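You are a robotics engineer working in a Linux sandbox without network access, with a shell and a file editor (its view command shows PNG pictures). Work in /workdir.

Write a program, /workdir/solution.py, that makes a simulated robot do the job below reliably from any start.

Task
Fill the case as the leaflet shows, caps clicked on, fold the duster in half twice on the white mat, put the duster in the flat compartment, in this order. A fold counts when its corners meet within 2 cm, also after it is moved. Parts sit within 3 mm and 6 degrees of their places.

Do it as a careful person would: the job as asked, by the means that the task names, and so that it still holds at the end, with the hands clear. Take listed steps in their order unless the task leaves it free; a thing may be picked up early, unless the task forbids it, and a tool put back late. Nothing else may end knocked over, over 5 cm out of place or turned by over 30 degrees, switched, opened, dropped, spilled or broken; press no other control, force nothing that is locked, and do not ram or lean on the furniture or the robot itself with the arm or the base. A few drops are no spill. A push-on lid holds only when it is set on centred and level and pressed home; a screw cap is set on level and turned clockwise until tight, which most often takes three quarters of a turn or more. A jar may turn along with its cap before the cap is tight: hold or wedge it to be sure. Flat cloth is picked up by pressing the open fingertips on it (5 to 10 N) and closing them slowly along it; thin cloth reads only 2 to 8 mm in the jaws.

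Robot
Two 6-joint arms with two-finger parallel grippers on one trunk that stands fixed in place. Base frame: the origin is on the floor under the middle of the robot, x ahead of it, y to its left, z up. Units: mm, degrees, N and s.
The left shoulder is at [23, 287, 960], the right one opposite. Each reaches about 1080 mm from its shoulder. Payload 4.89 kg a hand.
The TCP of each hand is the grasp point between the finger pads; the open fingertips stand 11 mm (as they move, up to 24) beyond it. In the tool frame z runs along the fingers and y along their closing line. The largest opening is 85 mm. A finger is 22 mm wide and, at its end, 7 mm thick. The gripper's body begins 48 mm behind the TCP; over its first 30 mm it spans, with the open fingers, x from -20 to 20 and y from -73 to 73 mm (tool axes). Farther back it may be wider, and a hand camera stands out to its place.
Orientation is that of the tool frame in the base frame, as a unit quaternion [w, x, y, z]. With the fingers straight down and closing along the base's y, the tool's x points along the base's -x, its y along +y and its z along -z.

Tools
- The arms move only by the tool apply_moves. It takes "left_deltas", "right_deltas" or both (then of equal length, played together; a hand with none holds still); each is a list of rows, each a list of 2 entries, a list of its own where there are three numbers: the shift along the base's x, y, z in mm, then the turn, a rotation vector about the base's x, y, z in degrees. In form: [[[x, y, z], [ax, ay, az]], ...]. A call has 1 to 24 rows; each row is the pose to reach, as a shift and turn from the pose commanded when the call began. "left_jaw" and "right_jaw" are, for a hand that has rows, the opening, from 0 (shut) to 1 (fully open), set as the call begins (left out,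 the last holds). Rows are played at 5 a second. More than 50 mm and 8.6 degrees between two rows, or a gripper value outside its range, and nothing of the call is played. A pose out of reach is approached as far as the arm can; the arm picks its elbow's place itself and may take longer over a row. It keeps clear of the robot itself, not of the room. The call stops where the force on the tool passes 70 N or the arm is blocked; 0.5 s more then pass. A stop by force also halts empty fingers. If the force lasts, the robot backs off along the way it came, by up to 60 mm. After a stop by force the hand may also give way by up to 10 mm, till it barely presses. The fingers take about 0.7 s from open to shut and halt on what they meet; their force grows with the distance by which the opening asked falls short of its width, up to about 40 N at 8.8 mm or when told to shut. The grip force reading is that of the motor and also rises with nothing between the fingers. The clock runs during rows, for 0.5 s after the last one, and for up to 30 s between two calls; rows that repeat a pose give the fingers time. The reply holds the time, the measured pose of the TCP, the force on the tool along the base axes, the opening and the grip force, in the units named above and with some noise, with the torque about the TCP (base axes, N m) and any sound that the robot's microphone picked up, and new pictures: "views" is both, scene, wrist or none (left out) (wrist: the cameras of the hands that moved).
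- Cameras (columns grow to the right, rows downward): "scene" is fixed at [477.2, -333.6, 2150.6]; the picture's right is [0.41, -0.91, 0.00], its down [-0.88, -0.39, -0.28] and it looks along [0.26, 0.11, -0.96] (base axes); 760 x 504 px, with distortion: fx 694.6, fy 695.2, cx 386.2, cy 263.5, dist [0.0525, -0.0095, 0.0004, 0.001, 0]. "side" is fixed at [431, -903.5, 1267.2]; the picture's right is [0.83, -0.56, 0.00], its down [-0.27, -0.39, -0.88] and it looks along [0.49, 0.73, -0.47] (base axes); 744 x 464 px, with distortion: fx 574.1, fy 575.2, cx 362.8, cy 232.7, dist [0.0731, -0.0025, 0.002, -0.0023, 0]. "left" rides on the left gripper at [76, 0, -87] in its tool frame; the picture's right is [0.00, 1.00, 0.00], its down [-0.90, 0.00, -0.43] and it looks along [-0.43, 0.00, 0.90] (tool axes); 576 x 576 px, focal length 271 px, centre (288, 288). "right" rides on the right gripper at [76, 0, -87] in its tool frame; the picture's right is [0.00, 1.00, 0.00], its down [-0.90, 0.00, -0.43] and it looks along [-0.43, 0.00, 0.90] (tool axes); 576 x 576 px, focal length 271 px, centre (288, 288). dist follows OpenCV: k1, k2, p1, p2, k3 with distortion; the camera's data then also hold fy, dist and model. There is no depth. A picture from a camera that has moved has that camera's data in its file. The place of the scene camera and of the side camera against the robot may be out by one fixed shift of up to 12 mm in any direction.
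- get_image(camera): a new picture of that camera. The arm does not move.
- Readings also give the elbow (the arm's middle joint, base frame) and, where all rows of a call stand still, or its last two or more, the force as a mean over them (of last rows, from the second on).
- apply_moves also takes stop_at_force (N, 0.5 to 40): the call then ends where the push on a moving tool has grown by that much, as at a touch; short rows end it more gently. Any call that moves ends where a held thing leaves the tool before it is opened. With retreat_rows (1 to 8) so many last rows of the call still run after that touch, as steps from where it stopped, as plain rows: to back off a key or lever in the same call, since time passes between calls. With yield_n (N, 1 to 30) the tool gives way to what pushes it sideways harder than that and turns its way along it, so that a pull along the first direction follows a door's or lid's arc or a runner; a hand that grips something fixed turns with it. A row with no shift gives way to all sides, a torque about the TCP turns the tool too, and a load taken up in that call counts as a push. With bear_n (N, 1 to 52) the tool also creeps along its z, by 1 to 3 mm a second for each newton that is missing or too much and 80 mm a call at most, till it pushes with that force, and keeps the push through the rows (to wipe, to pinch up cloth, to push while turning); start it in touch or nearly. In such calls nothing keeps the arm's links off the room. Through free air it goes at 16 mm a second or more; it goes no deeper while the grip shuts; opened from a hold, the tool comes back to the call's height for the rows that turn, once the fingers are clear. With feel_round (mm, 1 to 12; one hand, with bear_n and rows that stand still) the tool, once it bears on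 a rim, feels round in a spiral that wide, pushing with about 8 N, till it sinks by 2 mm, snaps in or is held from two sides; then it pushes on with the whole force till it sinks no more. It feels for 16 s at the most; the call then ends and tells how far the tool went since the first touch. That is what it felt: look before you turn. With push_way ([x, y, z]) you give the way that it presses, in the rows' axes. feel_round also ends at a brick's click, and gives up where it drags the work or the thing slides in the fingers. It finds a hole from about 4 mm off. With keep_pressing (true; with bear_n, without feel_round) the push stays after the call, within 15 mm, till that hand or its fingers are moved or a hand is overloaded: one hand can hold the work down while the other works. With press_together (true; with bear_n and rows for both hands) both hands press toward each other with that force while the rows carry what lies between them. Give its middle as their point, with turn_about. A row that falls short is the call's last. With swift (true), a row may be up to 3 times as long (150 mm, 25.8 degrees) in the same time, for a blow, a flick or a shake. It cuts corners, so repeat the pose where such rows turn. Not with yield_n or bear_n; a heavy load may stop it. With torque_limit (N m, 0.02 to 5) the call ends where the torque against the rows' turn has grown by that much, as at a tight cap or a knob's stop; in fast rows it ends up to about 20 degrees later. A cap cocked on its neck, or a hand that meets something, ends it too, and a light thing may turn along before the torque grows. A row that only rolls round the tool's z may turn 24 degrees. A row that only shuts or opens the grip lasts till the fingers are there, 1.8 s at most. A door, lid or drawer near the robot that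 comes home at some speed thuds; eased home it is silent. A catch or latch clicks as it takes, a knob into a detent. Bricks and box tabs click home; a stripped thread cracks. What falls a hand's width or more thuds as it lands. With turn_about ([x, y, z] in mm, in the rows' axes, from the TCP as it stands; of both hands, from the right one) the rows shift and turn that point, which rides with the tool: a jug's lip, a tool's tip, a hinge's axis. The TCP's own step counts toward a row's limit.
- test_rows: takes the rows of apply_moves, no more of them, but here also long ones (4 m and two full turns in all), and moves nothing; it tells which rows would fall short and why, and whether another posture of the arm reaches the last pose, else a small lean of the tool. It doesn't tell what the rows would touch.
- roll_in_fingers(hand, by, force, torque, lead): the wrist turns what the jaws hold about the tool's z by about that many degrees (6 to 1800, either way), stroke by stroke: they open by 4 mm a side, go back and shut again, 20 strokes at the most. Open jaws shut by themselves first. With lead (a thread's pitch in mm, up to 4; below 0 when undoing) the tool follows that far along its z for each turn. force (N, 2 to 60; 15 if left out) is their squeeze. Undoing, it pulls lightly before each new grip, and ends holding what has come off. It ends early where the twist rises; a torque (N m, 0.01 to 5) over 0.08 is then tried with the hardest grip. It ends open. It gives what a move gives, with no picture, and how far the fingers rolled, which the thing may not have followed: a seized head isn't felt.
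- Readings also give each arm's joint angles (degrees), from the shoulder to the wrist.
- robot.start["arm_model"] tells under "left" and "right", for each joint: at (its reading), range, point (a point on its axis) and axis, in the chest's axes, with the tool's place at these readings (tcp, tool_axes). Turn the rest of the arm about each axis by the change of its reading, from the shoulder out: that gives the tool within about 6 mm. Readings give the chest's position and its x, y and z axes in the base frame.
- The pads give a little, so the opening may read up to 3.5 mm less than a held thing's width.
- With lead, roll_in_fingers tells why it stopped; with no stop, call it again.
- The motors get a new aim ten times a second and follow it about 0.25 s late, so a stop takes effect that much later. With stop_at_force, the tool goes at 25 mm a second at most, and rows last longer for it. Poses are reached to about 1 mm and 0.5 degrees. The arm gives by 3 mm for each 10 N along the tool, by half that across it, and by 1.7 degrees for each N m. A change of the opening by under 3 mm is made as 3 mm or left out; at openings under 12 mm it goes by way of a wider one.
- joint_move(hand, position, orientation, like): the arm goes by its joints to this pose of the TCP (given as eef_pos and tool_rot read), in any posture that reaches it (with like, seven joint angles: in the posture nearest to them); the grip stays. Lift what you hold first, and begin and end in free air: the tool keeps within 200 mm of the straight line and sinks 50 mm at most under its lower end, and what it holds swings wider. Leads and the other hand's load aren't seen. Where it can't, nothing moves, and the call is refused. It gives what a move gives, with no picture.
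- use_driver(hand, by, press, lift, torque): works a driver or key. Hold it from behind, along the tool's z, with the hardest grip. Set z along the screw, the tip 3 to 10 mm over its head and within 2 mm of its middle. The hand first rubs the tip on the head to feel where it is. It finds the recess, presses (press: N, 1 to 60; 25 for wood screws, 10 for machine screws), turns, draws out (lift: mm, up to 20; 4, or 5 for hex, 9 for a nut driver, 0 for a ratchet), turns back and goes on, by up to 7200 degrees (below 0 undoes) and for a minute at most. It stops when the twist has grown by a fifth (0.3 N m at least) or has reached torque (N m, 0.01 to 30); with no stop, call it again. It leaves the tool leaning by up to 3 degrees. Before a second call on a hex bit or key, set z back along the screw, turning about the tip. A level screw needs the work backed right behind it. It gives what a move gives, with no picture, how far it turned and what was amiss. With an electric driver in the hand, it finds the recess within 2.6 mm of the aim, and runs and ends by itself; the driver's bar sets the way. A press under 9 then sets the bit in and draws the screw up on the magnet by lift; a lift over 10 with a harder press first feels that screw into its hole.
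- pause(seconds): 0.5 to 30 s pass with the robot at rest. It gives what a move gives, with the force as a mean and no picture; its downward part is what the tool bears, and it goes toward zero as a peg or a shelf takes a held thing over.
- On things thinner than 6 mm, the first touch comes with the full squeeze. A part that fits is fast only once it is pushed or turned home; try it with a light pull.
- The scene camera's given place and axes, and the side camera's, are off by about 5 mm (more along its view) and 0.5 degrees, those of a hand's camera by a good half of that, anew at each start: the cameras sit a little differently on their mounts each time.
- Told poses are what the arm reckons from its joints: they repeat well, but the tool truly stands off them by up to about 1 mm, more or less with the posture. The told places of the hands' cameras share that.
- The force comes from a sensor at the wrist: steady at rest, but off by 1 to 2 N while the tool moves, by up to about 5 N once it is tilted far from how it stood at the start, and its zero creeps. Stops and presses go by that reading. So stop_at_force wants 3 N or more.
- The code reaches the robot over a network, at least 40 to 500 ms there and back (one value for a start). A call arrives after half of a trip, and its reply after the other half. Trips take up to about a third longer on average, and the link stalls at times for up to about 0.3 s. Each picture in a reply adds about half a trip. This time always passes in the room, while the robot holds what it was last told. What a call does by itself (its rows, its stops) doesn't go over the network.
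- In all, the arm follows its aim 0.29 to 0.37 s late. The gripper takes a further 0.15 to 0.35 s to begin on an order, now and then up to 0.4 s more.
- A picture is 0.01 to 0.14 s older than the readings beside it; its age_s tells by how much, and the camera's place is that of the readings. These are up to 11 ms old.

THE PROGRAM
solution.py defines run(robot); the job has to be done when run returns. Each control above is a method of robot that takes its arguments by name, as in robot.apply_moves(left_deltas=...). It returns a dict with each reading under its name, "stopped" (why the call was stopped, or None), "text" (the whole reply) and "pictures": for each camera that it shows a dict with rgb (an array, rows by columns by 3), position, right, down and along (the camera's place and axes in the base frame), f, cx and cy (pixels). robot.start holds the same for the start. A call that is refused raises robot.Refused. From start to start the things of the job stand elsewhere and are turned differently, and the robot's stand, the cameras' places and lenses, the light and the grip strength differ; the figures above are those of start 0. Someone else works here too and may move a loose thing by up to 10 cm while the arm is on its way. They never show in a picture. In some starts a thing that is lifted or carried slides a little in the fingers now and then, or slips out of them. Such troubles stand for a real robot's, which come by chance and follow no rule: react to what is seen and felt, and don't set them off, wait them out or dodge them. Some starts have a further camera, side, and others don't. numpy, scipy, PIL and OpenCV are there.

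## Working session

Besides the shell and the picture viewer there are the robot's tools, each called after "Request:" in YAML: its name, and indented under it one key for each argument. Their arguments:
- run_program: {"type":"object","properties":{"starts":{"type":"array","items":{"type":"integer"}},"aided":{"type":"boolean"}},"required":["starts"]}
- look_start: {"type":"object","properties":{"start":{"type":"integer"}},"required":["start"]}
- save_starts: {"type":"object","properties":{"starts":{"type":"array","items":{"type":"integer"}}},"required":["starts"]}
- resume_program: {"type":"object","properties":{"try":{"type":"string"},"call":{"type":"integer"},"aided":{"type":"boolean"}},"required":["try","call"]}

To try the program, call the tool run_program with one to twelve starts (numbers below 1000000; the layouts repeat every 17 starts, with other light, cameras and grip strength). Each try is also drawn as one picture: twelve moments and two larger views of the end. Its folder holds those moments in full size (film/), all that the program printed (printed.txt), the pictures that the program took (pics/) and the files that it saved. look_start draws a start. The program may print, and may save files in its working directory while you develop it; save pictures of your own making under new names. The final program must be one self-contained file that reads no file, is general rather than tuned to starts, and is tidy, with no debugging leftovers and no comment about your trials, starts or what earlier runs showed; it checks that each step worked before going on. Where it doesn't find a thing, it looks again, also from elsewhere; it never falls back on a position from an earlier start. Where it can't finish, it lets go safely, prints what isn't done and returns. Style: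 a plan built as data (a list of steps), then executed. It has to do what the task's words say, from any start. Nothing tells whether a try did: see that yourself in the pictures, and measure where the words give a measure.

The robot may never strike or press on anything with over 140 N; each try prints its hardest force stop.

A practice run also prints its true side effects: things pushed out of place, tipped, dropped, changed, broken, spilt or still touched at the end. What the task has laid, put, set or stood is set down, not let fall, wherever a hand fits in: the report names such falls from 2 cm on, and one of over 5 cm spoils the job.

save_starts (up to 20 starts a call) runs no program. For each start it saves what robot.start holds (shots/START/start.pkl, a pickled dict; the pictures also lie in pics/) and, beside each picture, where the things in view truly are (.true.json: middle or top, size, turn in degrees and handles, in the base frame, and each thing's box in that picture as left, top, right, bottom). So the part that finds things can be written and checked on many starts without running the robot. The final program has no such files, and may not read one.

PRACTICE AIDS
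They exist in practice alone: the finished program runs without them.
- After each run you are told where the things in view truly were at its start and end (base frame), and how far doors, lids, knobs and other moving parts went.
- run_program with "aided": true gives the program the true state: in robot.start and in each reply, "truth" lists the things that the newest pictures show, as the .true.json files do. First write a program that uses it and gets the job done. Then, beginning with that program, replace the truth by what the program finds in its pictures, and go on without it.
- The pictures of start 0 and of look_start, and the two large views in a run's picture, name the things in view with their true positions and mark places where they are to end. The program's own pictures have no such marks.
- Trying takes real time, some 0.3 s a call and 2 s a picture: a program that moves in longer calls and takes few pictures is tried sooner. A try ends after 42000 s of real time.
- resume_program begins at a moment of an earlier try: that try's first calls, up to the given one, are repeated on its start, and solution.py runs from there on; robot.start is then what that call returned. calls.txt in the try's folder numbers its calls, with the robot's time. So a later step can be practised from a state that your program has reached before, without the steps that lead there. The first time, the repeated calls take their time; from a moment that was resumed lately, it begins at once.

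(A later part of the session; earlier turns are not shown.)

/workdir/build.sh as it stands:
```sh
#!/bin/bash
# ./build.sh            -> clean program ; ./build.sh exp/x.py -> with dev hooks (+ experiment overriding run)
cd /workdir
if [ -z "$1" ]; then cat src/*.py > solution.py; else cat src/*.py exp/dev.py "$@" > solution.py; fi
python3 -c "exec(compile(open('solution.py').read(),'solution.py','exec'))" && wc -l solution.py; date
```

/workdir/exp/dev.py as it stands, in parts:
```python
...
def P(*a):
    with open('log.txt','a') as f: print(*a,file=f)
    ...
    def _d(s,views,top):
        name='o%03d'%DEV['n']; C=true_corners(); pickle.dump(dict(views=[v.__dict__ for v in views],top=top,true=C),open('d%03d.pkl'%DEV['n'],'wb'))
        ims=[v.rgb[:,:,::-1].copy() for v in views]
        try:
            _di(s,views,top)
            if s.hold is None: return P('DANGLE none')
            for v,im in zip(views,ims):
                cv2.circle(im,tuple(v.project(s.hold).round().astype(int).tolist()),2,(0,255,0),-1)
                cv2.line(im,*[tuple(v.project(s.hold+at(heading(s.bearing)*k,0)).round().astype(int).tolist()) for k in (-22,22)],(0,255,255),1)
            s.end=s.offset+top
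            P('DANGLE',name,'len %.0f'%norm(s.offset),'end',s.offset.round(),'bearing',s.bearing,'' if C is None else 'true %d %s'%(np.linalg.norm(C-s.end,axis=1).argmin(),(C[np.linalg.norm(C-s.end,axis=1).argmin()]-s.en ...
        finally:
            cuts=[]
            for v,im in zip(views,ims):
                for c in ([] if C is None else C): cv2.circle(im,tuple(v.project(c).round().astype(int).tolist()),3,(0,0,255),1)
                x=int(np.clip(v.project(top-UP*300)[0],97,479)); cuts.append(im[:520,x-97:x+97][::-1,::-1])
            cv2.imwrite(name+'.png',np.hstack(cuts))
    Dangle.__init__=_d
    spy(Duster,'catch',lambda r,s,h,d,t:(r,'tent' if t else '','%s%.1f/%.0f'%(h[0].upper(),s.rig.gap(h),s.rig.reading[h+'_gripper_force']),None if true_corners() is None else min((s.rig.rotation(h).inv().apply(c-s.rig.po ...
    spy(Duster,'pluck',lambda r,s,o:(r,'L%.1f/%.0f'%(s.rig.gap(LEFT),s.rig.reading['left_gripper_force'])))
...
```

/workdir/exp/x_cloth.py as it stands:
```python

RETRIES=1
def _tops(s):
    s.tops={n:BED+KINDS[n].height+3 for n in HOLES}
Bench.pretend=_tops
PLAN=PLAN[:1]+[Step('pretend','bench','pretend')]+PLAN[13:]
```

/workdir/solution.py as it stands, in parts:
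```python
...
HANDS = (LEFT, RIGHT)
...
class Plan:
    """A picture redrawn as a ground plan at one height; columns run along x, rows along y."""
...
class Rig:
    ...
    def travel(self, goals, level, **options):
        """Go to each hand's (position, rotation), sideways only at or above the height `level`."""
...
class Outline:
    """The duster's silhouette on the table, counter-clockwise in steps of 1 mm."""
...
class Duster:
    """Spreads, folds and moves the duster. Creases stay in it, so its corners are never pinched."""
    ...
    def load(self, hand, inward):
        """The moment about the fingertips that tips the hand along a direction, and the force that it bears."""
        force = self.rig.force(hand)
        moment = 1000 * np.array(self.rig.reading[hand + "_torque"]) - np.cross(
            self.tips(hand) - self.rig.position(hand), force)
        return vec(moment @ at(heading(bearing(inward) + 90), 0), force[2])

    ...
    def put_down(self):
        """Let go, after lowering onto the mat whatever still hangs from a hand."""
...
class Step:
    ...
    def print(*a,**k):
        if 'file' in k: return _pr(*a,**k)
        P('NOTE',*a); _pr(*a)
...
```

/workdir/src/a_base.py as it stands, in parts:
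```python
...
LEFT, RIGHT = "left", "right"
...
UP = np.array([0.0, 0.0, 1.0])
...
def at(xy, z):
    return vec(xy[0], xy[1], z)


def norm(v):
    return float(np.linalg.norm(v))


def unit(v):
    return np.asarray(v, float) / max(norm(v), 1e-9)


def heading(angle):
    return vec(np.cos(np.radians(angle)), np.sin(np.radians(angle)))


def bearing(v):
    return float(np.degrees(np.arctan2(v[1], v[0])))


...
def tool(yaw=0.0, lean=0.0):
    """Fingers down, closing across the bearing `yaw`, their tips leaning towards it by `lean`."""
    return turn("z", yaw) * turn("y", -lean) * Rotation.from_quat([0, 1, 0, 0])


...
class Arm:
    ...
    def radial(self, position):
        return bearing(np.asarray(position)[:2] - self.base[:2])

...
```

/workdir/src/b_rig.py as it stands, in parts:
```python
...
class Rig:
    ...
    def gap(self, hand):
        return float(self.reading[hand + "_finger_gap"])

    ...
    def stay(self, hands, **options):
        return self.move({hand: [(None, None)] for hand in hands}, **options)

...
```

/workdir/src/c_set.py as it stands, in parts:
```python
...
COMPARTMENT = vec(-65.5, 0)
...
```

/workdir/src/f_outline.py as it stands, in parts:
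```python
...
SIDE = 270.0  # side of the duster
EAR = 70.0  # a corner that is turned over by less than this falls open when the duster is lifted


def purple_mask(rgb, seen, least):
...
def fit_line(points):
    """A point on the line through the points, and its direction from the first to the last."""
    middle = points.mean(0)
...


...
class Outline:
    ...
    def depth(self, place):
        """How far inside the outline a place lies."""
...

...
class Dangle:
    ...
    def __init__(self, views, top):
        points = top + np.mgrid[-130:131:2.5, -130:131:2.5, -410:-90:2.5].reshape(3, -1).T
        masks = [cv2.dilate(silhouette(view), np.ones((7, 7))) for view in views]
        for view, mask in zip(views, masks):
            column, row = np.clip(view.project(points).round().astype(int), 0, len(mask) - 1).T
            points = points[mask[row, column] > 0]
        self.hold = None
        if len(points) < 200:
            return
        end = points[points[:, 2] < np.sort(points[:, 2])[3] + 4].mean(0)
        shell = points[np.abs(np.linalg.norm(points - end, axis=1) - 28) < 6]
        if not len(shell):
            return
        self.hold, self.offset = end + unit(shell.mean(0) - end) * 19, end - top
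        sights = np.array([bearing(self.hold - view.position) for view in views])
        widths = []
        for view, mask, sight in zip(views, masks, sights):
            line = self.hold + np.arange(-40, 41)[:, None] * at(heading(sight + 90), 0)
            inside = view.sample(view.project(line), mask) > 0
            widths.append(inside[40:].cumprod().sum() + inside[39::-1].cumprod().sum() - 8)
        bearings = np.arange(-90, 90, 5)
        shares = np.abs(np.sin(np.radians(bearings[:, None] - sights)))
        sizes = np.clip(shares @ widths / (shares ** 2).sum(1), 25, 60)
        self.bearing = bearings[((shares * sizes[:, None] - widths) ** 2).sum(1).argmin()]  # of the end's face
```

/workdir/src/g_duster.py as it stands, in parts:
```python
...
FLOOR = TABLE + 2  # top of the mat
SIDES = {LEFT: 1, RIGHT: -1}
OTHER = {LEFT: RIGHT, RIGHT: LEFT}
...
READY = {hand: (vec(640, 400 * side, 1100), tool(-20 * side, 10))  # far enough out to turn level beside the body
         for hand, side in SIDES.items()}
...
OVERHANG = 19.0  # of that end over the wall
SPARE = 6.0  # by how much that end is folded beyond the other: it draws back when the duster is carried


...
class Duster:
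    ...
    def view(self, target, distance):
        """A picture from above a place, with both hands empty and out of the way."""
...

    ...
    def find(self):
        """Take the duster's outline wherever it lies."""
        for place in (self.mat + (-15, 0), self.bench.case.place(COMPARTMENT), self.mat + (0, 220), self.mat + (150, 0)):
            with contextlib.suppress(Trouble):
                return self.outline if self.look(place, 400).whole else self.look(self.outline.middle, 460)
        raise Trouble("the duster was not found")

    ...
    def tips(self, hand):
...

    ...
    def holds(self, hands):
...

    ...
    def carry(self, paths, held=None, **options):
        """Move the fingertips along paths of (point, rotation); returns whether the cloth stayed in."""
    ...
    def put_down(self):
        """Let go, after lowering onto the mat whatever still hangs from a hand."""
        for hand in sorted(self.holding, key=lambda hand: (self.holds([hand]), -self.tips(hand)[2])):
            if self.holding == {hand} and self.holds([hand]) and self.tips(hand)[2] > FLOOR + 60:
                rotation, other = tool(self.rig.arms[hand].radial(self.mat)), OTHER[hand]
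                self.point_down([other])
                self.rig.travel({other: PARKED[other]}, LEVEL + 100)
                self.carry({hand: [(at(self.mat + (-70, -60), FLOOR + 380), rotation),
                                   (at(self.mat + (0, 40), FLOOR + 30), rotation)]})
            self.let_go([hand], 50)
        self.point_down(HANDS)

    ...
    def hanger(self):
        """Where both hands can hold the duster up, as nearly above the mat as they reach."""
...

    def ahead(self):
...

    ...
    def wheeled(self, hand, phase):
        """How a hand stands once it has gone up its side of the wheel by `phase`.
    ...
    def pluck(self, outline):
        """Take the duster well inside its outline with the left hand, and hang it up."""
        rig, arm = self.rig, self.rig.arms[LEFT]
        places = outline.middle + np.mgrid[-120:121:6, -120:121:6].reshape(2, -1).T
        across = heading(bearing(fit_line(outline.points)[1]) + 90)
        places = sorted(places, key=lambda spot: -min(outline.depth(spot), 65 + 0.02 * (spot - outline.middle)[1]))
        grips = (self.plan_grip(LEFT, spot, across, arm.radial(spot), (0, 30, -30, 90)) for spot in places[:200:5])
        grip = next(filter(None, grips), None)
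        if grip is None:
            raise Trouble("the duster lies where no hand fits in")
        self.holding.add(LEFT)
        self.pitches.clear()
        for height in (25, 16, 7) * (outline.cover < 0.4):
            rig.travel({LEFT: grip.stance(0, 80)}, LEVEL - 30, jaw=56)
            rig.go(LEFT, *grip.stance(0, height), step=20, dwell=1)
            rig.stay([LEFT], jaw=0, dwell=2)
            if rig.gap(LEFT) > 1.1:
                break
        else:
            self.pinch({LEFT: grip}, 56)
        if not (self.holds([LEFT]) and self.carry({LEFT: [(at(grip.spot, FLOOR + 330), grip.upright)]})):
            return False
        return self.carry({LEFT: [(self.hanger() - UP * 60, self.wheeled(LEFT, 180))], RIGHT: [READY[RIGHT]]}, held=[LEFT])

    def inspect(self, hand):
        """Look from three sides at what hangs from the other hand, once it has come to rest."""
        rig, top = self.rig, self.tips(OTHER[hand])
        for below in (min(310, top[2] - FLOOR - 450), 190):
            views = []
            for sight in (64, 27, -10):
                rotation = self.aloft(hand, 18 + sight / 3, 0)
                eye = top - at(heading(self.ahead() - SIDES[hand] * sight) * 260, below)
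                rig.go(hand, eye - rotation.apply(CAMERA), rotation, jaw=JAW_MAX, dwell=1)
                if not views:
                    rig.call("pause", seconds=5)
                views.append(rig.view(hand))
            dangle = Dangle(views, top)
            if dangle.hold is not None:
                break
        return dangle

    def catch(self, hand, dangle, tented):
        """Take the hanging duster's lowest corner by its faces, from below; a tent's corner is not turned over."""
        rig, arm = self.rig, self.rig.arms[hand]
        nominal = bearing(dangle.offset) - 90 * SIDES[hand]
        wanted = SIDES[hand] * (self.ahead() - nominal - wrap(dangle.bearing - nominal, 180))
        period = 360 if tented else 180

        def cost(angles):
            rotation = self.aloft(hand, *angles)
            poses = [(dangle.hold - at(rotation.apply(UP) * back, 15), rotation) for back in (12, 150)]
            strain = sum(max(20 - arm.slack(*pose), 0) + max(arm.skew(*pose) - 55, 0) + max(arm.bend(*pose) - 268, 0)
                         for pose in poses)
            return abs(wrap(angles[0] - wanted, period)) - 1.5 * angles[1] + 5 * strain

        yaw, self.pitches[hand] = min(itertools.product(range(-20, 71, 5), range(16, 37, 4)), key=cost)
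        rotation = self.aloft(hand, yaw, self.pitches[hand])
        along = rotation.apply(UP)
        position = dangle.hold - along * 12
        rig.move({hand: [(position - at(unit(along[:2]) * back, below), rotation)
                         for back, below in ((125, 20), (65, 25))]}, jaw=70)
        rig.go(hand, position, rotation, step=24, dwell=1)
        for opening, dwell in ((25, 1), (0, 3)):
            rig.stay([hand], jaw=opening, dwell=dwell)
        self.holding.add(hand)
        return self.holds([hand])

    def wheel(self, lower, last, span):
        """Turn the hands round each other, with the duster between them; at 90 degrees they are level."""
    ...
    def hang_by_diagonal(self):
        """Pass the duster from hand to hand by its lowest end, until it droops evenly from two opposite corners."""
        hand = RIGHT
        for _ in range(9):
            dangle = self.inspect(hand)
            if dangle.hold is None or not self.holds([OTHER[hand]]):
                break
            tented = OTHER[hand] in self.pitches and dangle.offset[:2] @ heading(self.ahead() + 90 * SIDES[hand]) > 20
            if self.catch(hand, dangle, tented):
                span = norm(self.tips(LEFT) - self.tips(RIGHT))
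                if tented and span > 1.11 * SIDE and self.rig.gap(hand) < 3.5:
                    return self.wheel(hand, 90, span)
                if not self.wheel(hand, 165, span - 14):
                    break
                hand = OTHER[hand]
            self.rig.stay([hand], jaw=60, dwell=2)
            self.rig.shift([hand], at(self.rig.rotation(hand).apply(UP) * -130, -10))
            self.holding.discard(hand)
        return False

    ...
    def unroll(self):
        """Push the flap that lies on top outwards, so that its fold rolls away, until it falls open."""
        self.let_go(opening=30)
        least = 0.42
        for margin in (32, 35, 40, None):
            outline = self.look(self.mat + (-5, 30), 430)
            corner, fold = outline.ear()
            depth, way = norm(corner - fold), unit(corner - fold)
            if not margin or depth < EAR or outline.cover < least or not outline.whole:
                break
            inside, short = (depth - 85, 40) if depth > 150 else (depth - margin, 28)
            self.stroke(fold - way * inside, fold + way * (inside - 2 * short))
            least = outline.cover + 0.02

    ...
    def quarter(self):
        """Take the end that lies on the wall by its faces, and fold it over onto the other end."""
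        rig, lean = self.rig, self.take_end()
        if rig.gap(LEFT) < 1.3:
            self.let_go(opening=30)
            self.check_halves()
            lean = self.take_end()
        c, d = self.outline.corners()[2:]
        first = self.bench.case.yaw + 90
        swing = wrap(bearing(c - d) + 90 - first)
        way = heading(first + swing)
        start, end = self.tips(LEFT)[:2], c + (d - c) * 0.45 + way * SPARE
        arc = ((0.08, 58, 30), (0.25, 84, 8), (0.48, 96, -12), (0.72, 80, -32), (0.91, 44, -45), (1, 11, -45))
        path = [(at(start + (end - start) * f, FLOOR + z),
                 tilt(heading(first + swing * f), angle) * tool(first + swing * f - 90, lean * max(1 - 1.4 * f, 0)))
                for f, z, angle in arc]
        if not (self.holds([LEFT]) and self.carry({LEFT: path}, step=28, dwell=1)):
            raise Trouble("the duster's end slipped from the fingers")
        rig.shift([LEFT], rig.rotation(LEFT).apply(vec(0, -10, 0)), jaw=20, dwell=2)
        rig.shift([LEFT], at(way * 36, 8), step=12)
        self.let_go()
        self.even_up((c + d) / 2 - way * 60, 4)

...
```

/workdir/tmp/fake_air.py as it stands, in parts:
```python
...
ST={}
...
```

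```bash
cd /workdir && cp src/g_duster.py exp/old7_g_duster.py && python3 - <<'EOF'
import re
p='src/g_duster.py'; s=open(p).read()
def rep(a,b):
    global s
    assert s.count(a)==1,(s.count(a),a)
    s=s.replace(a,b)
rep('''SPARE = 6.0  # by how much that end is folded beyond the other: it draws back when the duster is carried
''','')
rep("c + (d - c) * 0.45 + way * SPARE","c + (d - c) * 0.45")
rep('''        """Let go, after lowering onto the mat whatever still hangs from a hand."""''',
    '''        """Let go, after laying out on the mat whatever still hangs from a hand."""''')
rep('''                rotation, other = tool(self.rig.arms[hand].radial(self.mat)), OTHER[hand]
''','''                radial, other = self.rig.arms[hand].radial(self.mat), OTHER[hand]
''')
rep('''                self.carry({hand: [(at(self.mat + (-70, -60), FLOOR + 380), rotation),
                                   (at(self.mat + (0, 40), FLOOR + 30), rotation)]})
''','''                self.carry({hand: [(at(self.mat - heading(radial) * 30 + heading(radial + 90) * aside, FLOOR + height),
                                    tool(radial)) for aside, height in ((-110, 400), (-110, 320), (130, 30))]})
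''')
rep('''        """Take the duster well inside its outline with the left hand, and hang it up."""''',
    '''        """Take the duster well inside its outline with the left hand, and hang it up.

        Where there is a choice it is taken near the robot, so that it is next hung by its other diagonal.
        """''')
rep('''        places = outline.middle + np.mgrid[-120:121:6, -120:121:6].reshape(2, -1).T
        across = heading(bearing(fit_line(outline.points)[1]) + 90)
        places = sorted(places, key=lambda spot: -min(outline.depth(spot), 65 + 0.02 * (spot - outline.middle)[1]))
''','''        places = sorted(outline.middle + np.mgrid[-120:121:6, -120:121:6].reshape(2, -1).T,
                        key=lambda spot: -min(outline.depth(spot), 60 - (spot - outline.middle) @ (0.02, 0.01)))
        across = heading(bearing(fit_line(outline.points)[1]) + 90)
''')
rep("(outline.cover < 0.4)","(outline.cover < 0.3)")
rep('''        return self.carry({LEFT: [(self.hanger() - UP * 60, self.wheeled(LEFT, 180))], RIGHT: [READY[RIGHT]]}, held=[LEFT])
''','''        top = self.hanger() - UP * 60, self.wheeled(LEFT, 180)
        return self.carry({LEFT: [top], RIGHT: [READY[RIGHT]]}, held=[LEFT])
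''')
rep('''    def catch(self, hand, dangle, tented):''','''    def catch(self, hand, dangle, tented, depth):''')
rep('''        period = 360 if tented else 180
''','''        period, hold = 360 if tented else 180, dangle.inside(depth)
''')
rep("poses = [(dangle.hold - at(","poses = [(hold - at(")
rep("position = dangle.hold - along * 12","position = hold - along * 12")
rep("if dangle.hold is not None:\n                break\n        return dangle","if dangle.end is not None:\n                return dangle\n        return None")
rep('''        """Look from three sides at what hangs from the other hand, once it has come to rest."""''',
    '''        """Look from three sides at what hangs from the other hand, once it has come to rest; None if nothing does."""''')
a=s.index("        hand = RIGHT\n        for _ in range(9):"); b=s.index("            self.rig.stay([hand], jaw=60, dwell=2)")
s=s[:a]+'''        hand, misses, diagonals, others = RIGHT, 0, 0, 0
        while misses < 3 and others < 5:
            dangle = self.inspect(hand)
            if not (dangle and self.holds([OTHER[hand]])):
                break
            droop = dangle.offset[:2] @ heading(self.ahead() + 90 * SIDES[hand])
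            tented = OTHER[hand] in self.pitches and (droop > 20 or diagonals > 2)
            misses = 0 if self.catch(hand, dangle, tented, BITE + 20 * misses) else misses + 1
            if not misses:
                span = norm(self.tips(LEFT) - self.tips(RIGHT))
                diagonal = span > 1.11 * SIDE and self.rig.gap(hand) < 3.5
                if tented and diagonal:
                    return self.wheel(hand, 90, span)
                if not self.wheel(hand, 165, span - 14):
                    break
                hand, diagonals, others = OTHER[hand], diagonals + diagonal, others + (not diagonal)
'''+s[b:]
rep("least = outline.cover + 0.02","least = max(outline.cover + 0.02, 0.66)")
rep('''        for place in (self.mat + (-15, 0), self.bench.case.place(COMPARTMENT), self.mat + (0, 220), self.mat + (150, 0)):
''','''        mat, compartment = self.mat, self.bench.case.place(COMPARTMENT)
        for place in (mat + (-15, 0), compartment, mat + (0, 220), mat + (150, 0)):
''')
open(p,'w').write(s)

p='src/f_outline.py'; s=open(p).read()
rep('''EAR = 70.0  # a corner that is turned over by less than this falls open when the duster is lifted
''','''EAR = 70.0  # a corner that is turned over by less than this falls open when the duster is lifted
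BITE = 19.0  # how far from its end the hanging duster is taken
''')
rep('''        self.hold = None
''','''        self.end = None
''')
rep('''        self.hold, self.offset = end + unit(shell.mean(0) - end) * 19, end - top
        sights = np.array([bearing(self.hold - view.position) for view in views])
''','''        self.end, self.inward, self.offset = end, unit(shell.mean(0) - end), end - top
        hold = self.inside(BITE)
        sights = np.array([bearing(hold - view.position) for view in views])
''')
rep("line = self.hold + np.arange","line = hold + np.arange")
s+='''
    def inside(self, depth):
        return self.end + self.inward * depth
'''
open(p,'w').write(s)

p='exp/dev.py'; s=open(p).read()
rep("if s.hold is None: return P('DANGLE none')","if s.end is None: return P('DANGLE none')\n            s.hold=s.inside(BITE)")
rep("            s.end=s.offset+top\n","")
rep("lambda r,s,h,d,t:(r,'tent' if t else ''","lambda r,s,h,d,t,dp:(r,dp,'tent' if t else ''")
open(p,'w').write(s)
EOF
awk 'length>120{print FILENAME": "FNR": "length}' src/*.py; cat tmp/fake_air.py; cat tmp/flatchk.py
```

```text
import sys; sys.path.insert(0,'/workdir/tmp')
from fake import *
import cv2, traceback
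os.makedirs('/tmp/fk',exist_ok=True); os.chdir('/tmp/fk'); os.system('rm -f /tmp/fk/*')
G={}; exec(compile(open('/workdir/solution.py').read(),'solution.py','exec'),G); globals().update({k:v for k,v in G.items() if k[0]!='_'})
ST={}
class PP(Plan):
    def __init__(s,view,target,half,z):
        s.scale=1.0; s.origin=target[:2]-half; s.view=view; s.seen=np.ones((680,680),bool); im=np.full((680,680,3),200,np.uint8)
        cv2.fillPoly(im,[s.cell(ST['mat']+np.array(ST['shapes'].pop(0))).astype(np.int32)],(110,60,150)); s._rgb=im.astype(np.float32)
    rgb=property(lambda s:s._rgb)
G['Plan']=PP
class DD:
    def __init__(s,views,top): s.hold=top-UP*ST['len'].pop(0)+vec(10,-10,0); s.bearing=ST['bear']; s.offset=s.hold-top+vec(0,50,0)
G['Dangle']=DD; Duster.follow_case=lambda s,*a:s.bench.case; Duster.lies_flat=lambda s:s.outline.cover>0.9; Outline.misfit=lambda *a:0; Outline.shortfall=lambda s:(ST["short"].pop(0),vec(0,1)); Rig.gap=(lambda g:lambda s,h:max(g(s,h),3))(Rig.gap); Duster.find=lambda s:s.look(s.mat,400); G['snap']=lambda *a:0
class F2(Fake):
    def apply_moves(s,**a):
        fr=[f.name for f in traceback.extract_stack()[:-1] if f.name not in('move','go','shift','stay','travel','view','run','follow','_c','wrapped','carry','call')][-1]
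        rows={}
        for h in HANDS:
            if h+'_deltas' not in a: continue
            p0=np.array(s.r[h+'_eef_pos']); q=s.r[h+'_tool_rot']; r0=Ro.from_quat([*q[1:],q[0]]); arm=ST['rig'].arms[h]; last=arm.twist(p0,r0)
            for d,t in a[h+'_deltas']:
                p=p0+d; r=Ro.from_rotvec(t,degrees=True)*r0; tw=arm.twist(p,r); n=at(heading(arm.plane(p,r)[0]+90),0); z=r.apply(UP)
                w=p-z*242; end=w-100*unit(np.cross(z,n))
                m=ST['m'].setdefault((fr,h[0]),[999,0,0,0,9999,99,0]); m[0]=min(m[0],arm.slack(p,r)); m[1]=max(m[1],abs(tw)); m[2]=max(m[2],abs(tw-last)); m[3]=max(m[3],np.degrees(np.arcsin(abs(z@n)))); m[4]=min(m[4],end[2],w[2]); last=tw; m[6]=max(m[6],arm.bend(p,r)); m[5]=min(m[5],ST['b'].clearance(p,r,20,p[:2]+(200,0)))
        return Fake.apply_moves(s,**a)
for k in map(int,sys.argv[1:]):
  ST['m']={}
  for bear,l0 in ((-80,200),(0,290),(60,250),(-40,200)):
    ST.update(bear=bear,len=[l0,350,350,350],shapes=[[(-40,-100),(30,-110),(40,100),(-30,110)],[(15,-160),(15,220),(-175,30)],[(15,-160),(115,-60),(115,120),(15,220),(-175,30)],[(15,-160),(205,30),(15,220),(-175,30)]])
    R=F2(k); rig,b,d=cloth_setup(R); ST['rig']=rig; ST['b']=b; ST['mat']=d.mat; rig.travel(PARKED,990); t0=rig.reading['t']
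    d.spread(); t1=rig.reading['t']; ST['shapes']+=[(b.case.place(q)-d.mat) for q in ([(-150,76),(-15,76),(-15,340),(-150,340)],[(-150,205),(-15,205),(-15,340),(-150,340)],[(-130,-65),(5,-65),(5,65),(-130,65)])]; ST["shapes"]+=ST["shapes"][-1:]; ST["short"]=[0,18,0]; d.halve(); d.quarter(); d.stow()
  print('start',k,d.mat,d.hanger().round(),'time %.0f'%(rig.reading['t']-t0),' '.join('%s.%s%s'%(f,h,np.round(m).astype(int).tolist()) for (f,h),m in ST['m'].items() if os.environ.get('ALL') or m[0]<10 or m[1]>172 or m[2]>15 or m[3]>68 or m[5]<10 or m[4]<900 or m[6]>271).replace(', ',','))
import sys,glob,pickle,numpy as np
exec(open('/workdir/solution.py').read())
class Pl:
    def __init__(s,d): s.rgb=d['rgb'].astype(np.float32); s.seen=d['seen']; s.origin=d['origin']; s.scale=d['scale']
    place=Plan.place; cell=Plan.cell
for f in sorted(glob.glob('/workdir/runs/05[0-9]*/o*.pkl')):
    d=pickle.load(open(f,'rb'))
    try: o=Outline(Pl(d))
    except Trouble: continue
    if o.cover<0.75: continue
    q=o.square(); C=d['true']
    print(f[14:],'%.2f'%o.cover,'mis %.1f'%o.misfit(SIDE-4,SIDE-4,EAR),'ear %.0f'%norm(np.subtract(*o.ear())),[round(norm(q[i]-q[i-1])) for i in range(4)],round(norm(q[0]-q[2])),round(norm(q[1]-q[3])),[round(o.depth(c)) for c in q])
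```

```bash
cd /workdir && cat src/e_bench.py
```

```text
# ---------------------------------------------------------------- filling the case

LEVEL = TABLE + 150  # at this height the empty hand passes over every part
WORKSPACE = (vec(750, -100), vec(600, 800))  # middle and half size of what the arms can reach
YARD = (vec(20, -230), vec(350, 340))  # the same for where parts may stand, in the case's axes
SURVEY = [(-10, -240, 320), (150, -240, 280), (-110, -130, 230), (170, -100, 230), (-80, -390, 230),
          (170, -390, 230), (40, -260, 200), (-170, 20, 260)]
PARKED = {LEFT: (vec(330, 620, 1080), tool(20)), RIGHT: (vec(300, -680, 1080), tool(-30))}
DOWN = [0, 0, -1]


def fingertips(gap):
    """How far the fingertips stand beyond the TCP at an opening."""
    return float(np.sqrt(57.5 ** 2 - (gap / 2 - 5.7) ** 2) - 33)


def hand_shape(gap):
    """The hand as balls (x, y, z, radius) in the tool frame."""
    half, tip = gap / 2, fingertips(gap)
    finger = [(8, half + 3.5, tip - 3, 3.5), (8, half + 4, tip - 13, 4), (8, half + 5, tip - 24, 5),
              (7, half + 7, tip - 35, 7), (8, half + 16, tip - 47, 8), (8, half + 25, tip - 51, 8),
              (8, 58, -68, 10), (10, 12, -58, 10)]
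    balls = [(x * i, y * side, z, r) for x, y, z, r in finger for i in (-1, 0, 1) for side in (-1, 1)]
    balls += [(0, 0, z, 42) for z in (-110, -150, -190)] + [(81, 0, -98, 27), (55, 0, -115, 22)]
    return np.array(balls, float)


class Bench:
    """Moves the parts from the table into the case, with the right hand."""

    def __init__(self, rig):
        self.rig = rig
        self.case = None
        self.loose = []  # (kind's name, place) of what is known to stand on the table
        self.left = {name: kind.count for name, kind in KINDS.items()}
        self.tops = {}  # height reached by each part in the case, cap included
        self.carried = None  # (kind's name, pose at which it was taken)

    # ---- where things are

    def hover(self, position, rotation, level=LEVEL, **options):
        above = at(position, level)
        goal = (above, self.rig.arms[RIGHT].eased(above, rotation, 8))
        return self.rig.travel({RIGHT: goal}, min(level, LEVEL + 40), dwell=1, **options)

    def sight_dots(self, place, height, swing=0.0, beyond=0.0, half=190):
        """(view, dot pixels) with the hand above a place."""
        radial = self.rig.arms[RIGHT].radial(place)
        self.hover(place + heading(radial) * beyond, tool(radial + swing), TABLE + height)
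        view = self.rig.view(RIGHT)
        return view, find_dots(view, place, half)

    def locate_case(self):
        """Find the case, and by its dots how the hand camera sits."""
        rig = self.rig
        rig.travel({LEFT: PARKED[LEFT]}, LEVEL + 100)
        guesses = guess_case(rig.view("scene"), *WORKSPACE)[:1]
        for attempt in range(8):
            if not guesses:
                rig.travel({RIGHT: PARKED[RIGHT]}, LEVEL + 100)
                guesses = guess_case(rig.view("scene"), *WORKSPACE) + [vec(x, -120) for x in (480, 680, 880)]
            sightings = [self.sight_dots(guesses.pop(0) + DOTS["yellow"], 320, half=260)]
            if len(sightings[0][1]) < 3:
                continue
            rough = case_from(*sightings[0])
            middle = rough.place(DOTS["yellow"])
            sightings += [self.sight_dots(middle, *pose) for pose in ((160, -70, -15), (150, 0, 40), (160, 70, -15))]
            mount, pose, misfit = fit_mount(sightings, dot_errors, [*rough.middle, rough.yaw])
            self.case = Case(pose[:2], pose[2])
            if misfit < 2.5 and all(dots for _, dots in sightings):
                rig.mounts[RIGHT] = mount
                return
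            guesses.insert(0, self.case.middle)
        raise Trouble("the case was not found")

    def follow_case(self):
        """Measure the case anew, from elsewhere if need be."""
        view, middle = self.rig.view(RIGHT), self.case.place(DOTS["yellow"])
        dots, level = find_dots(view, middle, 150), self.rig.position(RIGHT)[2] - TABLE
        for height, beyond in ((max(level, 170), -20), (260, -30), (320, 50), (320, -110)):
            if not dots:
                view, dots = self.sight_dots(middle, height, beyond=beyond, half=260)
        if not dots:
            raise Trouble("the case is no longer in sight")
        self.case = case_from(view, dots)

    def notice(self, view):
        """Bring the list of loose parts up to date with a picture; returns those that it shows."""
        masks, shown = colours(view), []
        for name in self.tops:
            view.hide(envelope(name, at(self.case.place(HOLES[name]), BED)))
        reach = 0.95 * (view.position[2] - TABLE)
        for name in (name for name in KINDS if self.left[name]):
            plan, score, seen = likeness(view, masks, name, at(view.position, TABLE), reach)
            places = plan.places()
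            local = self.case.local(places)
            seen &= np.linalg.norm(places - view.position[:2], axis=2) < reach
            score *= seen & (np.abs(local) > CASE / 2 + 5).any(2) & (np.abs(local - YARD[0]) < YARD[1]).all(2)
            known = [place for other, place in self.loose if other == name]
            found = [place for likely, place in plan.peaks(score, 0.3, 36, 8)
                     if likely > 0.62 or any(norm(place - old) < 12 for old in known)][:self.left[name]]
            hidden = [old for old in known if all(norm(old - place) > 30 for place in found)
                      and not (seen & (np.linalg.norm(places - old, axis=2) < 6)).sum() > 24]
            self.loose = [entry for entry in self.loose if entry[0] != name]
            self.loose += [(name, place) for place in (found + hidden)[:self.left[name]]]
            for place in found:
                view.hide(envelope(name, at(place, TABLE)))
                shown.append((name, place))
        return shown

    def survey(self, wanted=None):
        """Look over the table from one place after another, until the wanted part (or all) is known."""
        for x, y, height in SURVEY:
            self.hover(self.case.place((x, y)), tool(0), TABLE + height, jaw=JAW_MAX)
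            self.notice(self.rig.view(RIGHT))
            names = [name for name, _ in self.loose]
            if wanted in names or len(names) == sum(self.left.values()):
                return
        if wanted:
            raise Trouble(f"no {wanted} stands on the table")

    def shows(self, name, hole, floor):
        """Whether the hand's camera finds a part at its place in the case."""
        view, foot = self.rig.view(RIGHT), at(self.case.place(HOLES[hole]), floor)
        _, score, _ = likeness(view, colours(view), name, foot, 40)
        return score[18:23, 18:23].max() > 0.3 and norm(fit_part(view, name, foot) - foot[:2]) < 2.6

    # ---- how the hand fits in

    def columns(self, skip):
        """Everything that stands, but for the thing at `skip`, as rows of (x, y, radius, top)."""
        things = [(name, place, TABLE + KINDS[name].height) for name, place in self.loose]
        things += [(name, self.case.place(HOLES[name]), top) for name, top in self.tops.items()]
        rows = [(0, 0, 0, 0)]
        for name, place, top in things:
            if norm(place - skip) > 12:
                rows += [(*place, 22.5, top - 34), (*place, 5, top)] if name == "blower" else \
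                    [(*place, KINDS[name].radius + 2, top)]
        return np.array(rows, float)

    def clearance(self, position, rotation, gap, target):
        """Least distance of the hand from the other parts, the case and whatever stands behind them."""
        shape = hand_shape(gap)
        balls = position + rotation.apply(shape[:, :3])
        columns = self.columns(target)
        aside = np.linalg.norm(balls[:, None, :2] - columns[:, :2], axis=2) - columns[:, 2]
        parts = np.hypot(np.maximum(aside, 0), np.maximum(balls[:, 2:] - columns[:, 3], 0)).min(1)
        local = self.case.local(balls)
        outside = np.linalg.norm(np.maximum(np.abs(local) - CASE / 2, 0), axis=1)
        inside = np.maximum(HOLLOW / 2 - np.abs(local - COMPARTMENT), 0).min(1)
        case = np.hypot(outside + inside, np.maximum(balls[:, 2] - WALL, 0))
        limit = max(target[0] + 38, self.case.middle[0] + CASE[0] / 2)
        leaflet = limit + 0.33 * (balls[:, 2] - TABLE) - balls[:, 0]
        return float((np.minimum(np.minimum(parts, case), leaflet) - shape[:, 3]).min())

    def hold_pose(self, name, foot, yaw, lean):
        """Tool pose that holds a part whose foot is at the given point."""
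        kind, rotation = KINDS[name], tool(yaw, lean)
        tip = fingertips(2 * kind.radius)
        if kind.grip:
            return foot + UP * kind.grip - rotation.apply(UP) * (tip - 13), rotation
        sine = np.sin(np.radians(lean))
        tips = foot + at(heading(yaw) * 9 * sine, 2 + 11 * abs(sine))
        return tips - rotation.apply(UP) * tip, rotation

    def best_yaw(self, name, foot, lean, gap):
        """(cost, yaw) of the best way to have the hand round a part at this lean."""
        arm, options = self.rig.arms[RIGHT], [(np.inf, 0)]
        for swing in range(-96, 97, 8):
            yaw = arm.radial(foot) + swing
            pose = self.hold_pose(name, foot, yaw, lean)
            if arm.slack(*pose) > 12:
                room = self.clearance(*pose, gap, foot[:2])
                options.append((abs(swing) / 12 + 3 * max(12 - room, 0) + 20 * max(3 - room, 0), yaw))
        return min(options)

    def plan_hold(self, name, source, target):
        """One lean, with a yaw for taking the part and a yaw for setting it down."""
        width = 2 * KINDS[name].radius
        options = []
        for lean in (lean for lean in range(-40, 50, 4) if name != "blower" or abs(lean) >= 28):
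            (take, first), (put, second) = (self.best_yaw(name, foot, lean, width + extra)
                                            for foot, extra in ((source, 14), (target, 9)))
            options.append((take + put + abs(lean) / 2, lean, first, second))
        cost, lean, first, second = min(options)
        if cost == np.inf:
            raise Trouble(f"the {name} is out of reach")
        return lean, first, second

    # ---- moving parts

    def lower(self, position, rotation, by_feel, **options):
        """Go down to a pose, the last millimetres by feel; returns by how much the hand stays above it."""
        if not self.rig.go(RIGHT, position + UP * by_feel, rotation, step=32, dwell=1, **options):
            self.rig.go(RIGHT, position, rotation, stop_at_force=8)
        return self.rig.position(RIGHT)[2] - position[2]

    def holds(self, name):
        """Whether the part is in the jaws; the blower's rubber gives."""
        squeeze = 2 * KINDS[name].radius - self.rig.gap(RIGHT)
        return -2.5 < squeeze < (17 if name == "blower" else 8) and self.rig.reading["right_gripper_force"] > 10

    def let_go(self, name):
        self.rig.stay([RIGHT], jaw=2 * KINDS[name].radius + 9)
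        self.carried = None
        self.hover(self.rig.position(RIGHT), self.rig.rotation(RIGHT), LEVEL + 15, step=35)

    def put_back(self):
        """Stand the part in the hand, if any, where it was taken from."""
        if not self.carried:
            return
        name, (position, rotation) = self.carried
        self.hover(position, rotation, position[2] + 125)
        self.lower(position - UP * 8, rotation, 30)
        self.let_go(name)

    def take(self, name, target):
        """Pick a part up; returns the lean and the yaw at which to set it down on the target, or None."""
        rig, kind = self.rig, KINDS[name]
        if name not in dict(self.loose):
            self.survey(name)
        place = dict(self.loose)[name]
        lean, yaw, last_yaw = self.plan_hold(name, at(place, TABLE), target)
        self.hover(*self.hold_pose(name, at(place, TABLE), yaw, lean), LEVEL + 15 * (kind.height > 70), jaw=JAW_MAX)
        view = rig.view(RIGHT)
        near = [seen for other, seen in self.notice(view) if other == name and norm(seen - place) < 20]
        if not near:
            self.loose = [entry for entry in self.loose if entry[1] is not place]
            return None
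        place, opening = fit_part(view, name, at(near[0], TABLE)), 2 * kind.radius + 14
        if self.clearance(*self.hold_pose(name, at(place, TABLE), yaw, lean), opening, place) < 3:
            lean, yaw, last_yaw = self.plan_hold(name, at(place, TABLE), target)
            self.hover(*self.hold_pose(name, at(place, TABLE), yaw, lean), LEVEL + 15)
        position, rotation = self.hold_pose(name, at(place, TABLE), yaw, lean)
        if self.lower(position, rotation, min(kind.height - kind.grip, 30) + 16, jaw=opening) < 3:
            rig.stay([RIGHT], jaw=0)
        self.loose = [entry for entry in self.loose if norm(entry[1] - place) > 20]
        if not self.holds(name):
            self.let_go(name)
            return None
        self.carried = (name, (position, rotation))
        return lean, last_yaw

    def aim(self, name, hole, floor, lean, yaw):
        """Carry the part above its place; returns the pose that has it home, or None if it was lost."""
        for _ in range(3):
            position, rotation = self.hold_pose(name, at(self.case.place(HOLES[hole]), floor), yaw, lean)
            level = max(position[2] - floor + BED + 114, LEVEL)
            self.hover(position, rotation, level)
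            if not self.holds(name):
                return None
            self.follow_case()
            foot = at(self.case.place(HOLES[hole]), floor)
            if norm(self.hold_pose(name, foot, yaw, lean)[0] - position) < 8:
                break
        position, rotation = self.hold_pose(name, foot, yaw, lean)
        if norm(self.rig.position(RIGHT)[:2] - position[:2]) > 10:
            self.hover(position, rotation, level)
        return (position, rotation) if self.holds(name) else None

    def bring(self, name, hole, floor, depth):
        """Fetch a part and lower it until it has gone `depth` mm into or over what takes it."""
        rig = self.rig
        for _ in range(7):
            hold = self.take(name, at(self.case.place(HOLES[hole]), floor))
            for search in (4, 6) if hold else ():
                pose = self.aim(name, hole, floor, *hold)
                if not pose:
                    break
                short = self.lower(pose[0] - UP * 6, pose[1], depth + 18) - 6
                if short > 2.5:
                    found = rig.stay([RIGHT], bear_n=16, feel_round=search, push_way=DOWN)
                    short = rig.position(RIGHT)[2] - pose[0][2] - (depth - 8 if found else 0)
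                if short < 2.5 and self.holds(name):
                    return
            if self.carried and self.holds(name):
                self.put_back()
            self.carried = None
        raise Trouble(f"the {name} could not be brought to its place")

    def confirm(self, name, hole, floor):
        """Whether a part is seen at its place, if need be after a second look from elsewhere."""
        if self.shows(name, hole, floor):
            return True
        place = self.case.place(HOLES[hole])
        self.hover(place - (25, 0), tool(self.rig.arms[RIGHT].radial(place)), LEVEL + 50, jaw=JAW_MAX)
        self.follow_case()
        return self.shows(name, hole, floor)

    def seat(self, name):
        """Stand a part in its hole."""
        for _ in range(3):
            self.bring(name, name, BED, RIM - BED)
            self.let_go(name)
            if self.confirm(name, name, BED):
                self.left[name] -= 1
                self.tops[name] = BED + KINDS[name].height
                return
        raise Trouble(f"the {name} does not sit in its hole")

    def press(self, hole, floor):
        """Push a cap home with the shut fingertips; returns whether it clicked or is down."""
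        rig, snaps = self.rig, self.rig.snaps
        top = at(self.case.place(HOLES[hole]), floor + 14)
        for lean in range(0, 50, 4):
            yaw = rig.arms[RIGHT].radial(top)
            tips = top + at(heading(yaw) * 9 * bool(lean), 11 * np.sin(np.radians(lean)))
            rotation = tool(yaw, lean)
            position = tips - rotation.apply(UP) * TIP
            if rig.arms[RIGHT].slack(position, rotation) > 12:
                break
        self.hover(position, rotation, LEVEL + 15, jaw=0)
        self.lower(position - UP * 4, rotation, 24)
        for force in (35, 52):
            if rig.snaps == snaps:
                rig.stay([RIGHT], bear_n=force, push_way=DOWN, dwell=5)
        down = rig.position(RIGHT)[2] - position[2] < 1
        self.hover(position, rotation, LEVEL + 15, step=35)
        return rig.snaps > snaps or down

    def cap(self, name, hole):
        """Set a cap on a part in the case and click it home."""
        rig, floor = self.rig, self.tops[hole] - OVERLAP
        for _ in range(3):
            snaps = rig.snaps
            self.bring(name, hole, floor, OVERLAP)
            if rig.snaps == snaps:
                rig.shift([RIGHT], UP * -10, step=3, dwell=1)
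            self.let_go(name)
            if (rig.snaps > snaps or self.press(hole, floor)) and self.confirm(name, hole, floor):
                self.left[name] -= 1
                self.tops[hole] = floor + KINDS[name].height
                return
        raise Trouble(f"the {name} is not on")
```

```bash
cd /workdir && cat > exp/x_bad.py <<'EOF'

_pl=Duster.pluck
def _plk(s,outline):
    if s.rounds==1 and s.mat[0]<750:
        d=outline.depth; m=outline.middle
        outline.depth=lambda p: min(d(p),22-0.02*(p-m)[1])
    return _pl(s,outline)
Duster.pluck=_plk
_tk=Duster.take_end
def _tke(s):
    r=_tk(s)
    c=s.outline.corners; way=heading(s.bench.case.yaw+90)
    if s.mat[0]>=700: s.outline.corners=lambda: c()-way*18
    return r
Duster.take_end=_tke
RETRIES=2
EOF
./build.sh exp/x_cloth.py exp/x_bad.py
cat > tmp/heapd.py <<'EOF'
import sys,glob,pickle,numpy as np
exec(open('/workdir/solution.py').read().split('# ======')[0])
class Pl:
    def __init__(s,d): s.rgb=d['rgb'].astype(np.float32); s.seen=d['seen']; s.origin=d['origin']; s.scale=d['scale']
    place=Plan.place; cell=Plan.cell
for f in sorted(glob.glob('/workdir/runs/05[5-9]*/o*.pkl')):
    d=pickle.load(open(f,'rb'))
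    try: o=Outline(Pl(d))
    except Trouble: continue
    if o.cover>0.245 and not (0.75<o.cover<0.85) and not 0.42<o.cover<0.47: continue
    G=o.middle+np.mgrid[-120:121:6,-120:121:6].reshape(2,-1).T
    old=max(G,key=lambda p:min(o.depth(p),65+0.02*(p-o.middle)[1])); new=max(G,key=lambda p:min(o.depth(p),60-(p-o.middle)@(0.02,0.01)))
    print(f[14:],'%.2f'%o.cover,'%.0f'%max(map(o.depth,G)),(old-o.middle).round(),(new-o.middle).round(),None if d['true'] is None else np.linalg.norm(d['true'][:,:2]-new,axis=1).round())
EOF
python3 tmp/heapd.py
sed -i 's/def __init__(s,views,top): s.hold=top-UP\*ST\[.len.\].pop(0)+vec(10,-10,0); s.bearing=ST\[.bear.\]; s.offset=s.hold-top+vec(0,50,0)/def __init__(s,views,top): s.end=top-UP*ST["len"].pop(0)+vec(10,-10,0); s.bearing=ST["bear"]; s.offset=s.end-top+vec(0,50,0)\n    def inside(s,d): return s.end+UP*(d-19)/' tmp/fake_air.py
cat >> tmp/fake_air.py <<'EOF'
  ST['m']={}
  for h in HANDS:
    rig.travel(READY,990); d.pitches={h:30}; d.carry({h:[(d.hanger(),d.wheeled(h,165))]}); d.holding={h}; ST['m']={}; d.put_down()
    print('   put_down',h,' '.join('%s.%s%s'%(f,h,np.round(m).astype(int).tolist()) for (f,h),m in ST['m'].items()).replace(', ',','))
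EOF
./build.sh exp/x_cloth.py; python3 tmp/fake_air.py 0 1 3 6 8 10 2>&1 | cut -c1-330 | tail -30
```

```text
1860 solution.py
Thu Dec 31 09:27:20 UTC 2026
056_start10/o197.pkl 0.19 34 [ 6. 24.] [ 6. 24.] [ 76.  13. 135.  53.]
056_start10/o242.pkl 0.79 106 [18. 90.] [-72.  -6.] [ 94. 218.  78. 217.]
056_start3/o169.pkl 0.24 51 [  0. -36.] [  0. -36.] [136.  63.  89.  60.]
056_start8/o193.pkl 0.18 32 [ 12. -72.] [ 12. -72.] [173. 104.  46. 109.]
056_start8/o299.pkl 0.79 107 [24. 84.] [-72.   0.] [ 63. 217.  93. 219.]
057_start17/o022.pkl 0.22 42 [ -6. -42.] [ -6. -42.] [145.  66.  88.  55.]
057_start17/o070.pkl 0.79 107 [24. 90.] [-72.   0.] [ 64. 217.  94. 218.]
057_start20/o026.pkl 0.24 51 [  0. -36.] [  0. -36.] [136.  62.  89.  60.]
057_start21/o022.pkl 0.20 37 [ -6. -30.] [ -6. -30.] [131.  88.  95.  34.]
057_start21/o098.pkl 0.79 107 [24. 84.] [-72.   0.] [ 92. 217.  71. 219.]
057_start21/o212.pkl 0.43 69 [-18.  12.] [-30.   6.] [199.  78. 217.  86.]
057_start21/o226.pkl 0.84 120 [ 0. 78.] [-78.  12.] [172. 162. 219.  91.]
057_start23/o022.pkl 0.19 39 [0. 0.] [0. 0.] [112.  40. 104.  24.]
057_start23/o081.pkl 0.45 69 [-18.  12.] [-30.   6.] [209.  70. 207.  86.]
057_start26/o022.pkl 0.19 34 [-18. -54.] [-18. -54.] [153.  88.  73.  56.]
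057_start26/o095.pkl 0.76 103 [24. 84.] [-66.  -6.] [ 49. 210.  94. 219.]
057_start26/o138.pkl 0.45 66 [  0. -12.] [ -6. -60.] [203.  89.  86. 201.]
057_start26/o190.pkl 0.78 105 [24. 84.] [-72.   6.] [ 93. 220.  74. 216.]
057_start26/o220.pkl 0.46 65 [ 6. 60.] [  0. -42.] [ 92. 185. 184.  94.]
057_start28/o022.pkl 0.18 33 [-6. 12.] [-6. 12.] [ 90.  15. 117.  42.]
057_start28/o083.pkl 0.76 107 [30. 84.] [-66.  -6.] [ 63. 215.  95. 219.]
058_start17/o022.pkl 0.22 41 [ -6. -42.] [ -6. -42.] [145.  66.  88.  55.]
058_start17/o070.pkl 0.80 108 [24. 90.] [-72.   0.] [ 66. 218.  94. 218.]
058_start19/o030.pkl 0.21 38 [  6. -30.] [  6. -30.] [145.  69.  85.  60.]
058_start19/o188.pkl 0.83 120 [24. 78.] [-78.   0.] [169. 162. 223.  93.]
058_start19/o190.pkl 0.82 120 [24. 78.] [-78.   0.] [169. 162. 223.  93.]
058_start19/o263.pkl 0.43 66 [-24.  12.] [-30.  12.] [212.  81. 202.  71.]
058_start19/o277.pkl 0.44 75 [ 6. 18.] [-18. -12.] [159.  55. 195. 109.]
058_start22/o022.pkl 0.18 30 [-12. -66.] [-12. -66.] [162. 108.  54. 106.]
058_start22/o070.pkl 0.80 107 [24. 90.] [-72.  -6.] [ 69. 214.  95. 222.]
058_start26/o022.pkl 0.19 34 [-18. -54.] [-18. -54.] [153.  88.  73.  56.]
058_start28/o022.pkl 0.18 33 [-6. 12.] [-6. 12.] [ 91.  15. 117.  42.]
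058_start28/o163.pkl 0.14 41 [-6.  6.] [-6.  6.] [69. 42. 28. 30.]
058_start32/o022.pkl 0.21 40 [ -6. -42.] [ -6. -42.] [140.  73.  67.  56.]
058_start32/o070.pkl 0.79 107 [24. 90.] [-72.   0.] [ 65. 217.  96. 218.]
1844 solution.py
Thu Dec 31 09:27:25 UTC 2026
start 0 [840. 150.] [ 743.  125. 1533.] time 190 let_go.r[49,73,0,10,1017,5,120] stroke.l[6,23,8,8,985,61,128] lay_halves.r[35,72,9,3,1014,5,120] take_end.l[16,22,1,50,939,-4,111] quarter.l[38,20,5,44,941,9,124]
   put_down left put_down.r[281,40,2,5,1322,99,106] put_down.l[33,120,9,21,1038,99,139] let_go.l[109,19,0,0,1038,99,116]
   put_down right put_down.l[281,40,3,5,1322,99,106] put_down.r[41,118,7,10,1006,99,146] let_go.r[36,1,0,2,1006,99,120]
start 1 [690. 300.] [ 640.  165. 1562.] time 190 let_go.r[94,59,0,9,1013,5,129] lay_halves.r[33,62,9,0,1014,5,129] take_end.l[142,46,7,36,953,-4,112] quarter.l[181,40,6,41,941,10,135]
   put_down left put_down.r[281,40,2,5,1322,99,106] put_down.l[127,120,9,27,1038,99,135] let_go.l[288,24,0,0,1038,99,135]
   put_down right put_down.l[281,40,3,5,1322,99,106] put_down.r[41,117,8,12,1012,99,136] let_go.r[37,1,0,2,1012,99,118]
start 3 [440.  50.] [ 640.  130. 1562.] time 191 catch.r[40,58,13,49,971,99,272] let_go.r[79,70,0,9,1016,5,153] lay_halves.r[79,71,10,0,1014,5,155] take_end.l[66,67,4,22,953,-4,108] quarter.l[55,63,6,45,940,10,179]
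   put_down left put_down.r[281,40,2,5,1322,99,106] put_down.l[140,119,10,29,1038,99,143] let_go.l[242,30,0,0,1038,99,143]
   put_down right put_down.l[281,40,3,5,1322,99,106] put_down.r[51,119,8,22,1038,99,138] let_go.r[314,0,0,0,1038,99,138]
start 6 [540. 150.] [ 640.  150. 1562.] time 189 let_go.r[244,64,0,9,1014,5,143] lay_halves.r[220,67,9,0,1014,5,143] take_end.l[101,57,5,29,953,-4,110] quarter.l[144,52,6,44,941,10,150]
   put_down left put_down.r[281,40,2,5,1322,99,106] put_down.l[143,119,10,29,1038,99,142] let_go.l[262,28,0,0,1038,99,142]
   put_down right put_down.l[281,40,3,5,1322,99,106] put_down.r[44,119,8,24,1038,99,132] let_go.r[187,0,0,0,1038,99,125]
start 8 [790. 300.] [ 714.  157. 1535.] time 192 let_go.r[33,62,0,10,1004,5,118] lay_halves.r[31,61,9,3,1010,5,118] take_end.l[100,29,5,42,953,-4,105] quarter.l[127,38,6,40,941,10,121]
   put_down left put_down.r[281,40,2,5,1322,99,106] put_down.l[62,121,8,25,1038,99,139] let_go.l[193,21,0,0,1038,99,126]
   put_down right put_down.l[281,40,3,5,1322,99,106] put_down.r[39,118,8,8,953,99,148] let_go.r[42,0,0,4,953,99,140]
start 10 [740. 150.] [ 670.  150. 1562.] time 189 let_go.r[138,70,0,9,1016,5,130] lay_halves.r[54,73,9,0,1014,5,130] take_end.l[12,44,5,42,951,-4,98] quarter.l[42,39,5,45,941,10,135]
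   put_down left put_down.r[282,40,2,5,1322,99,106] put_down.l[65,120,9,27,1038,99,135] let_go.l[200,21,0,0,1038,99,127]
   put_down right put_down.l[281,40,3,5,1322,99,106] put_down.r[38,118,8,17,1038,99,139] let_go.r[48,0,0,0,1038,99,106]
```

```bash
cd /workdir && ./build.sh exp/x_cloth.py exp/x_bad.py
```

```text
1860 solution.py
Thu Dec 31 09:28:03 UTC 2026
```

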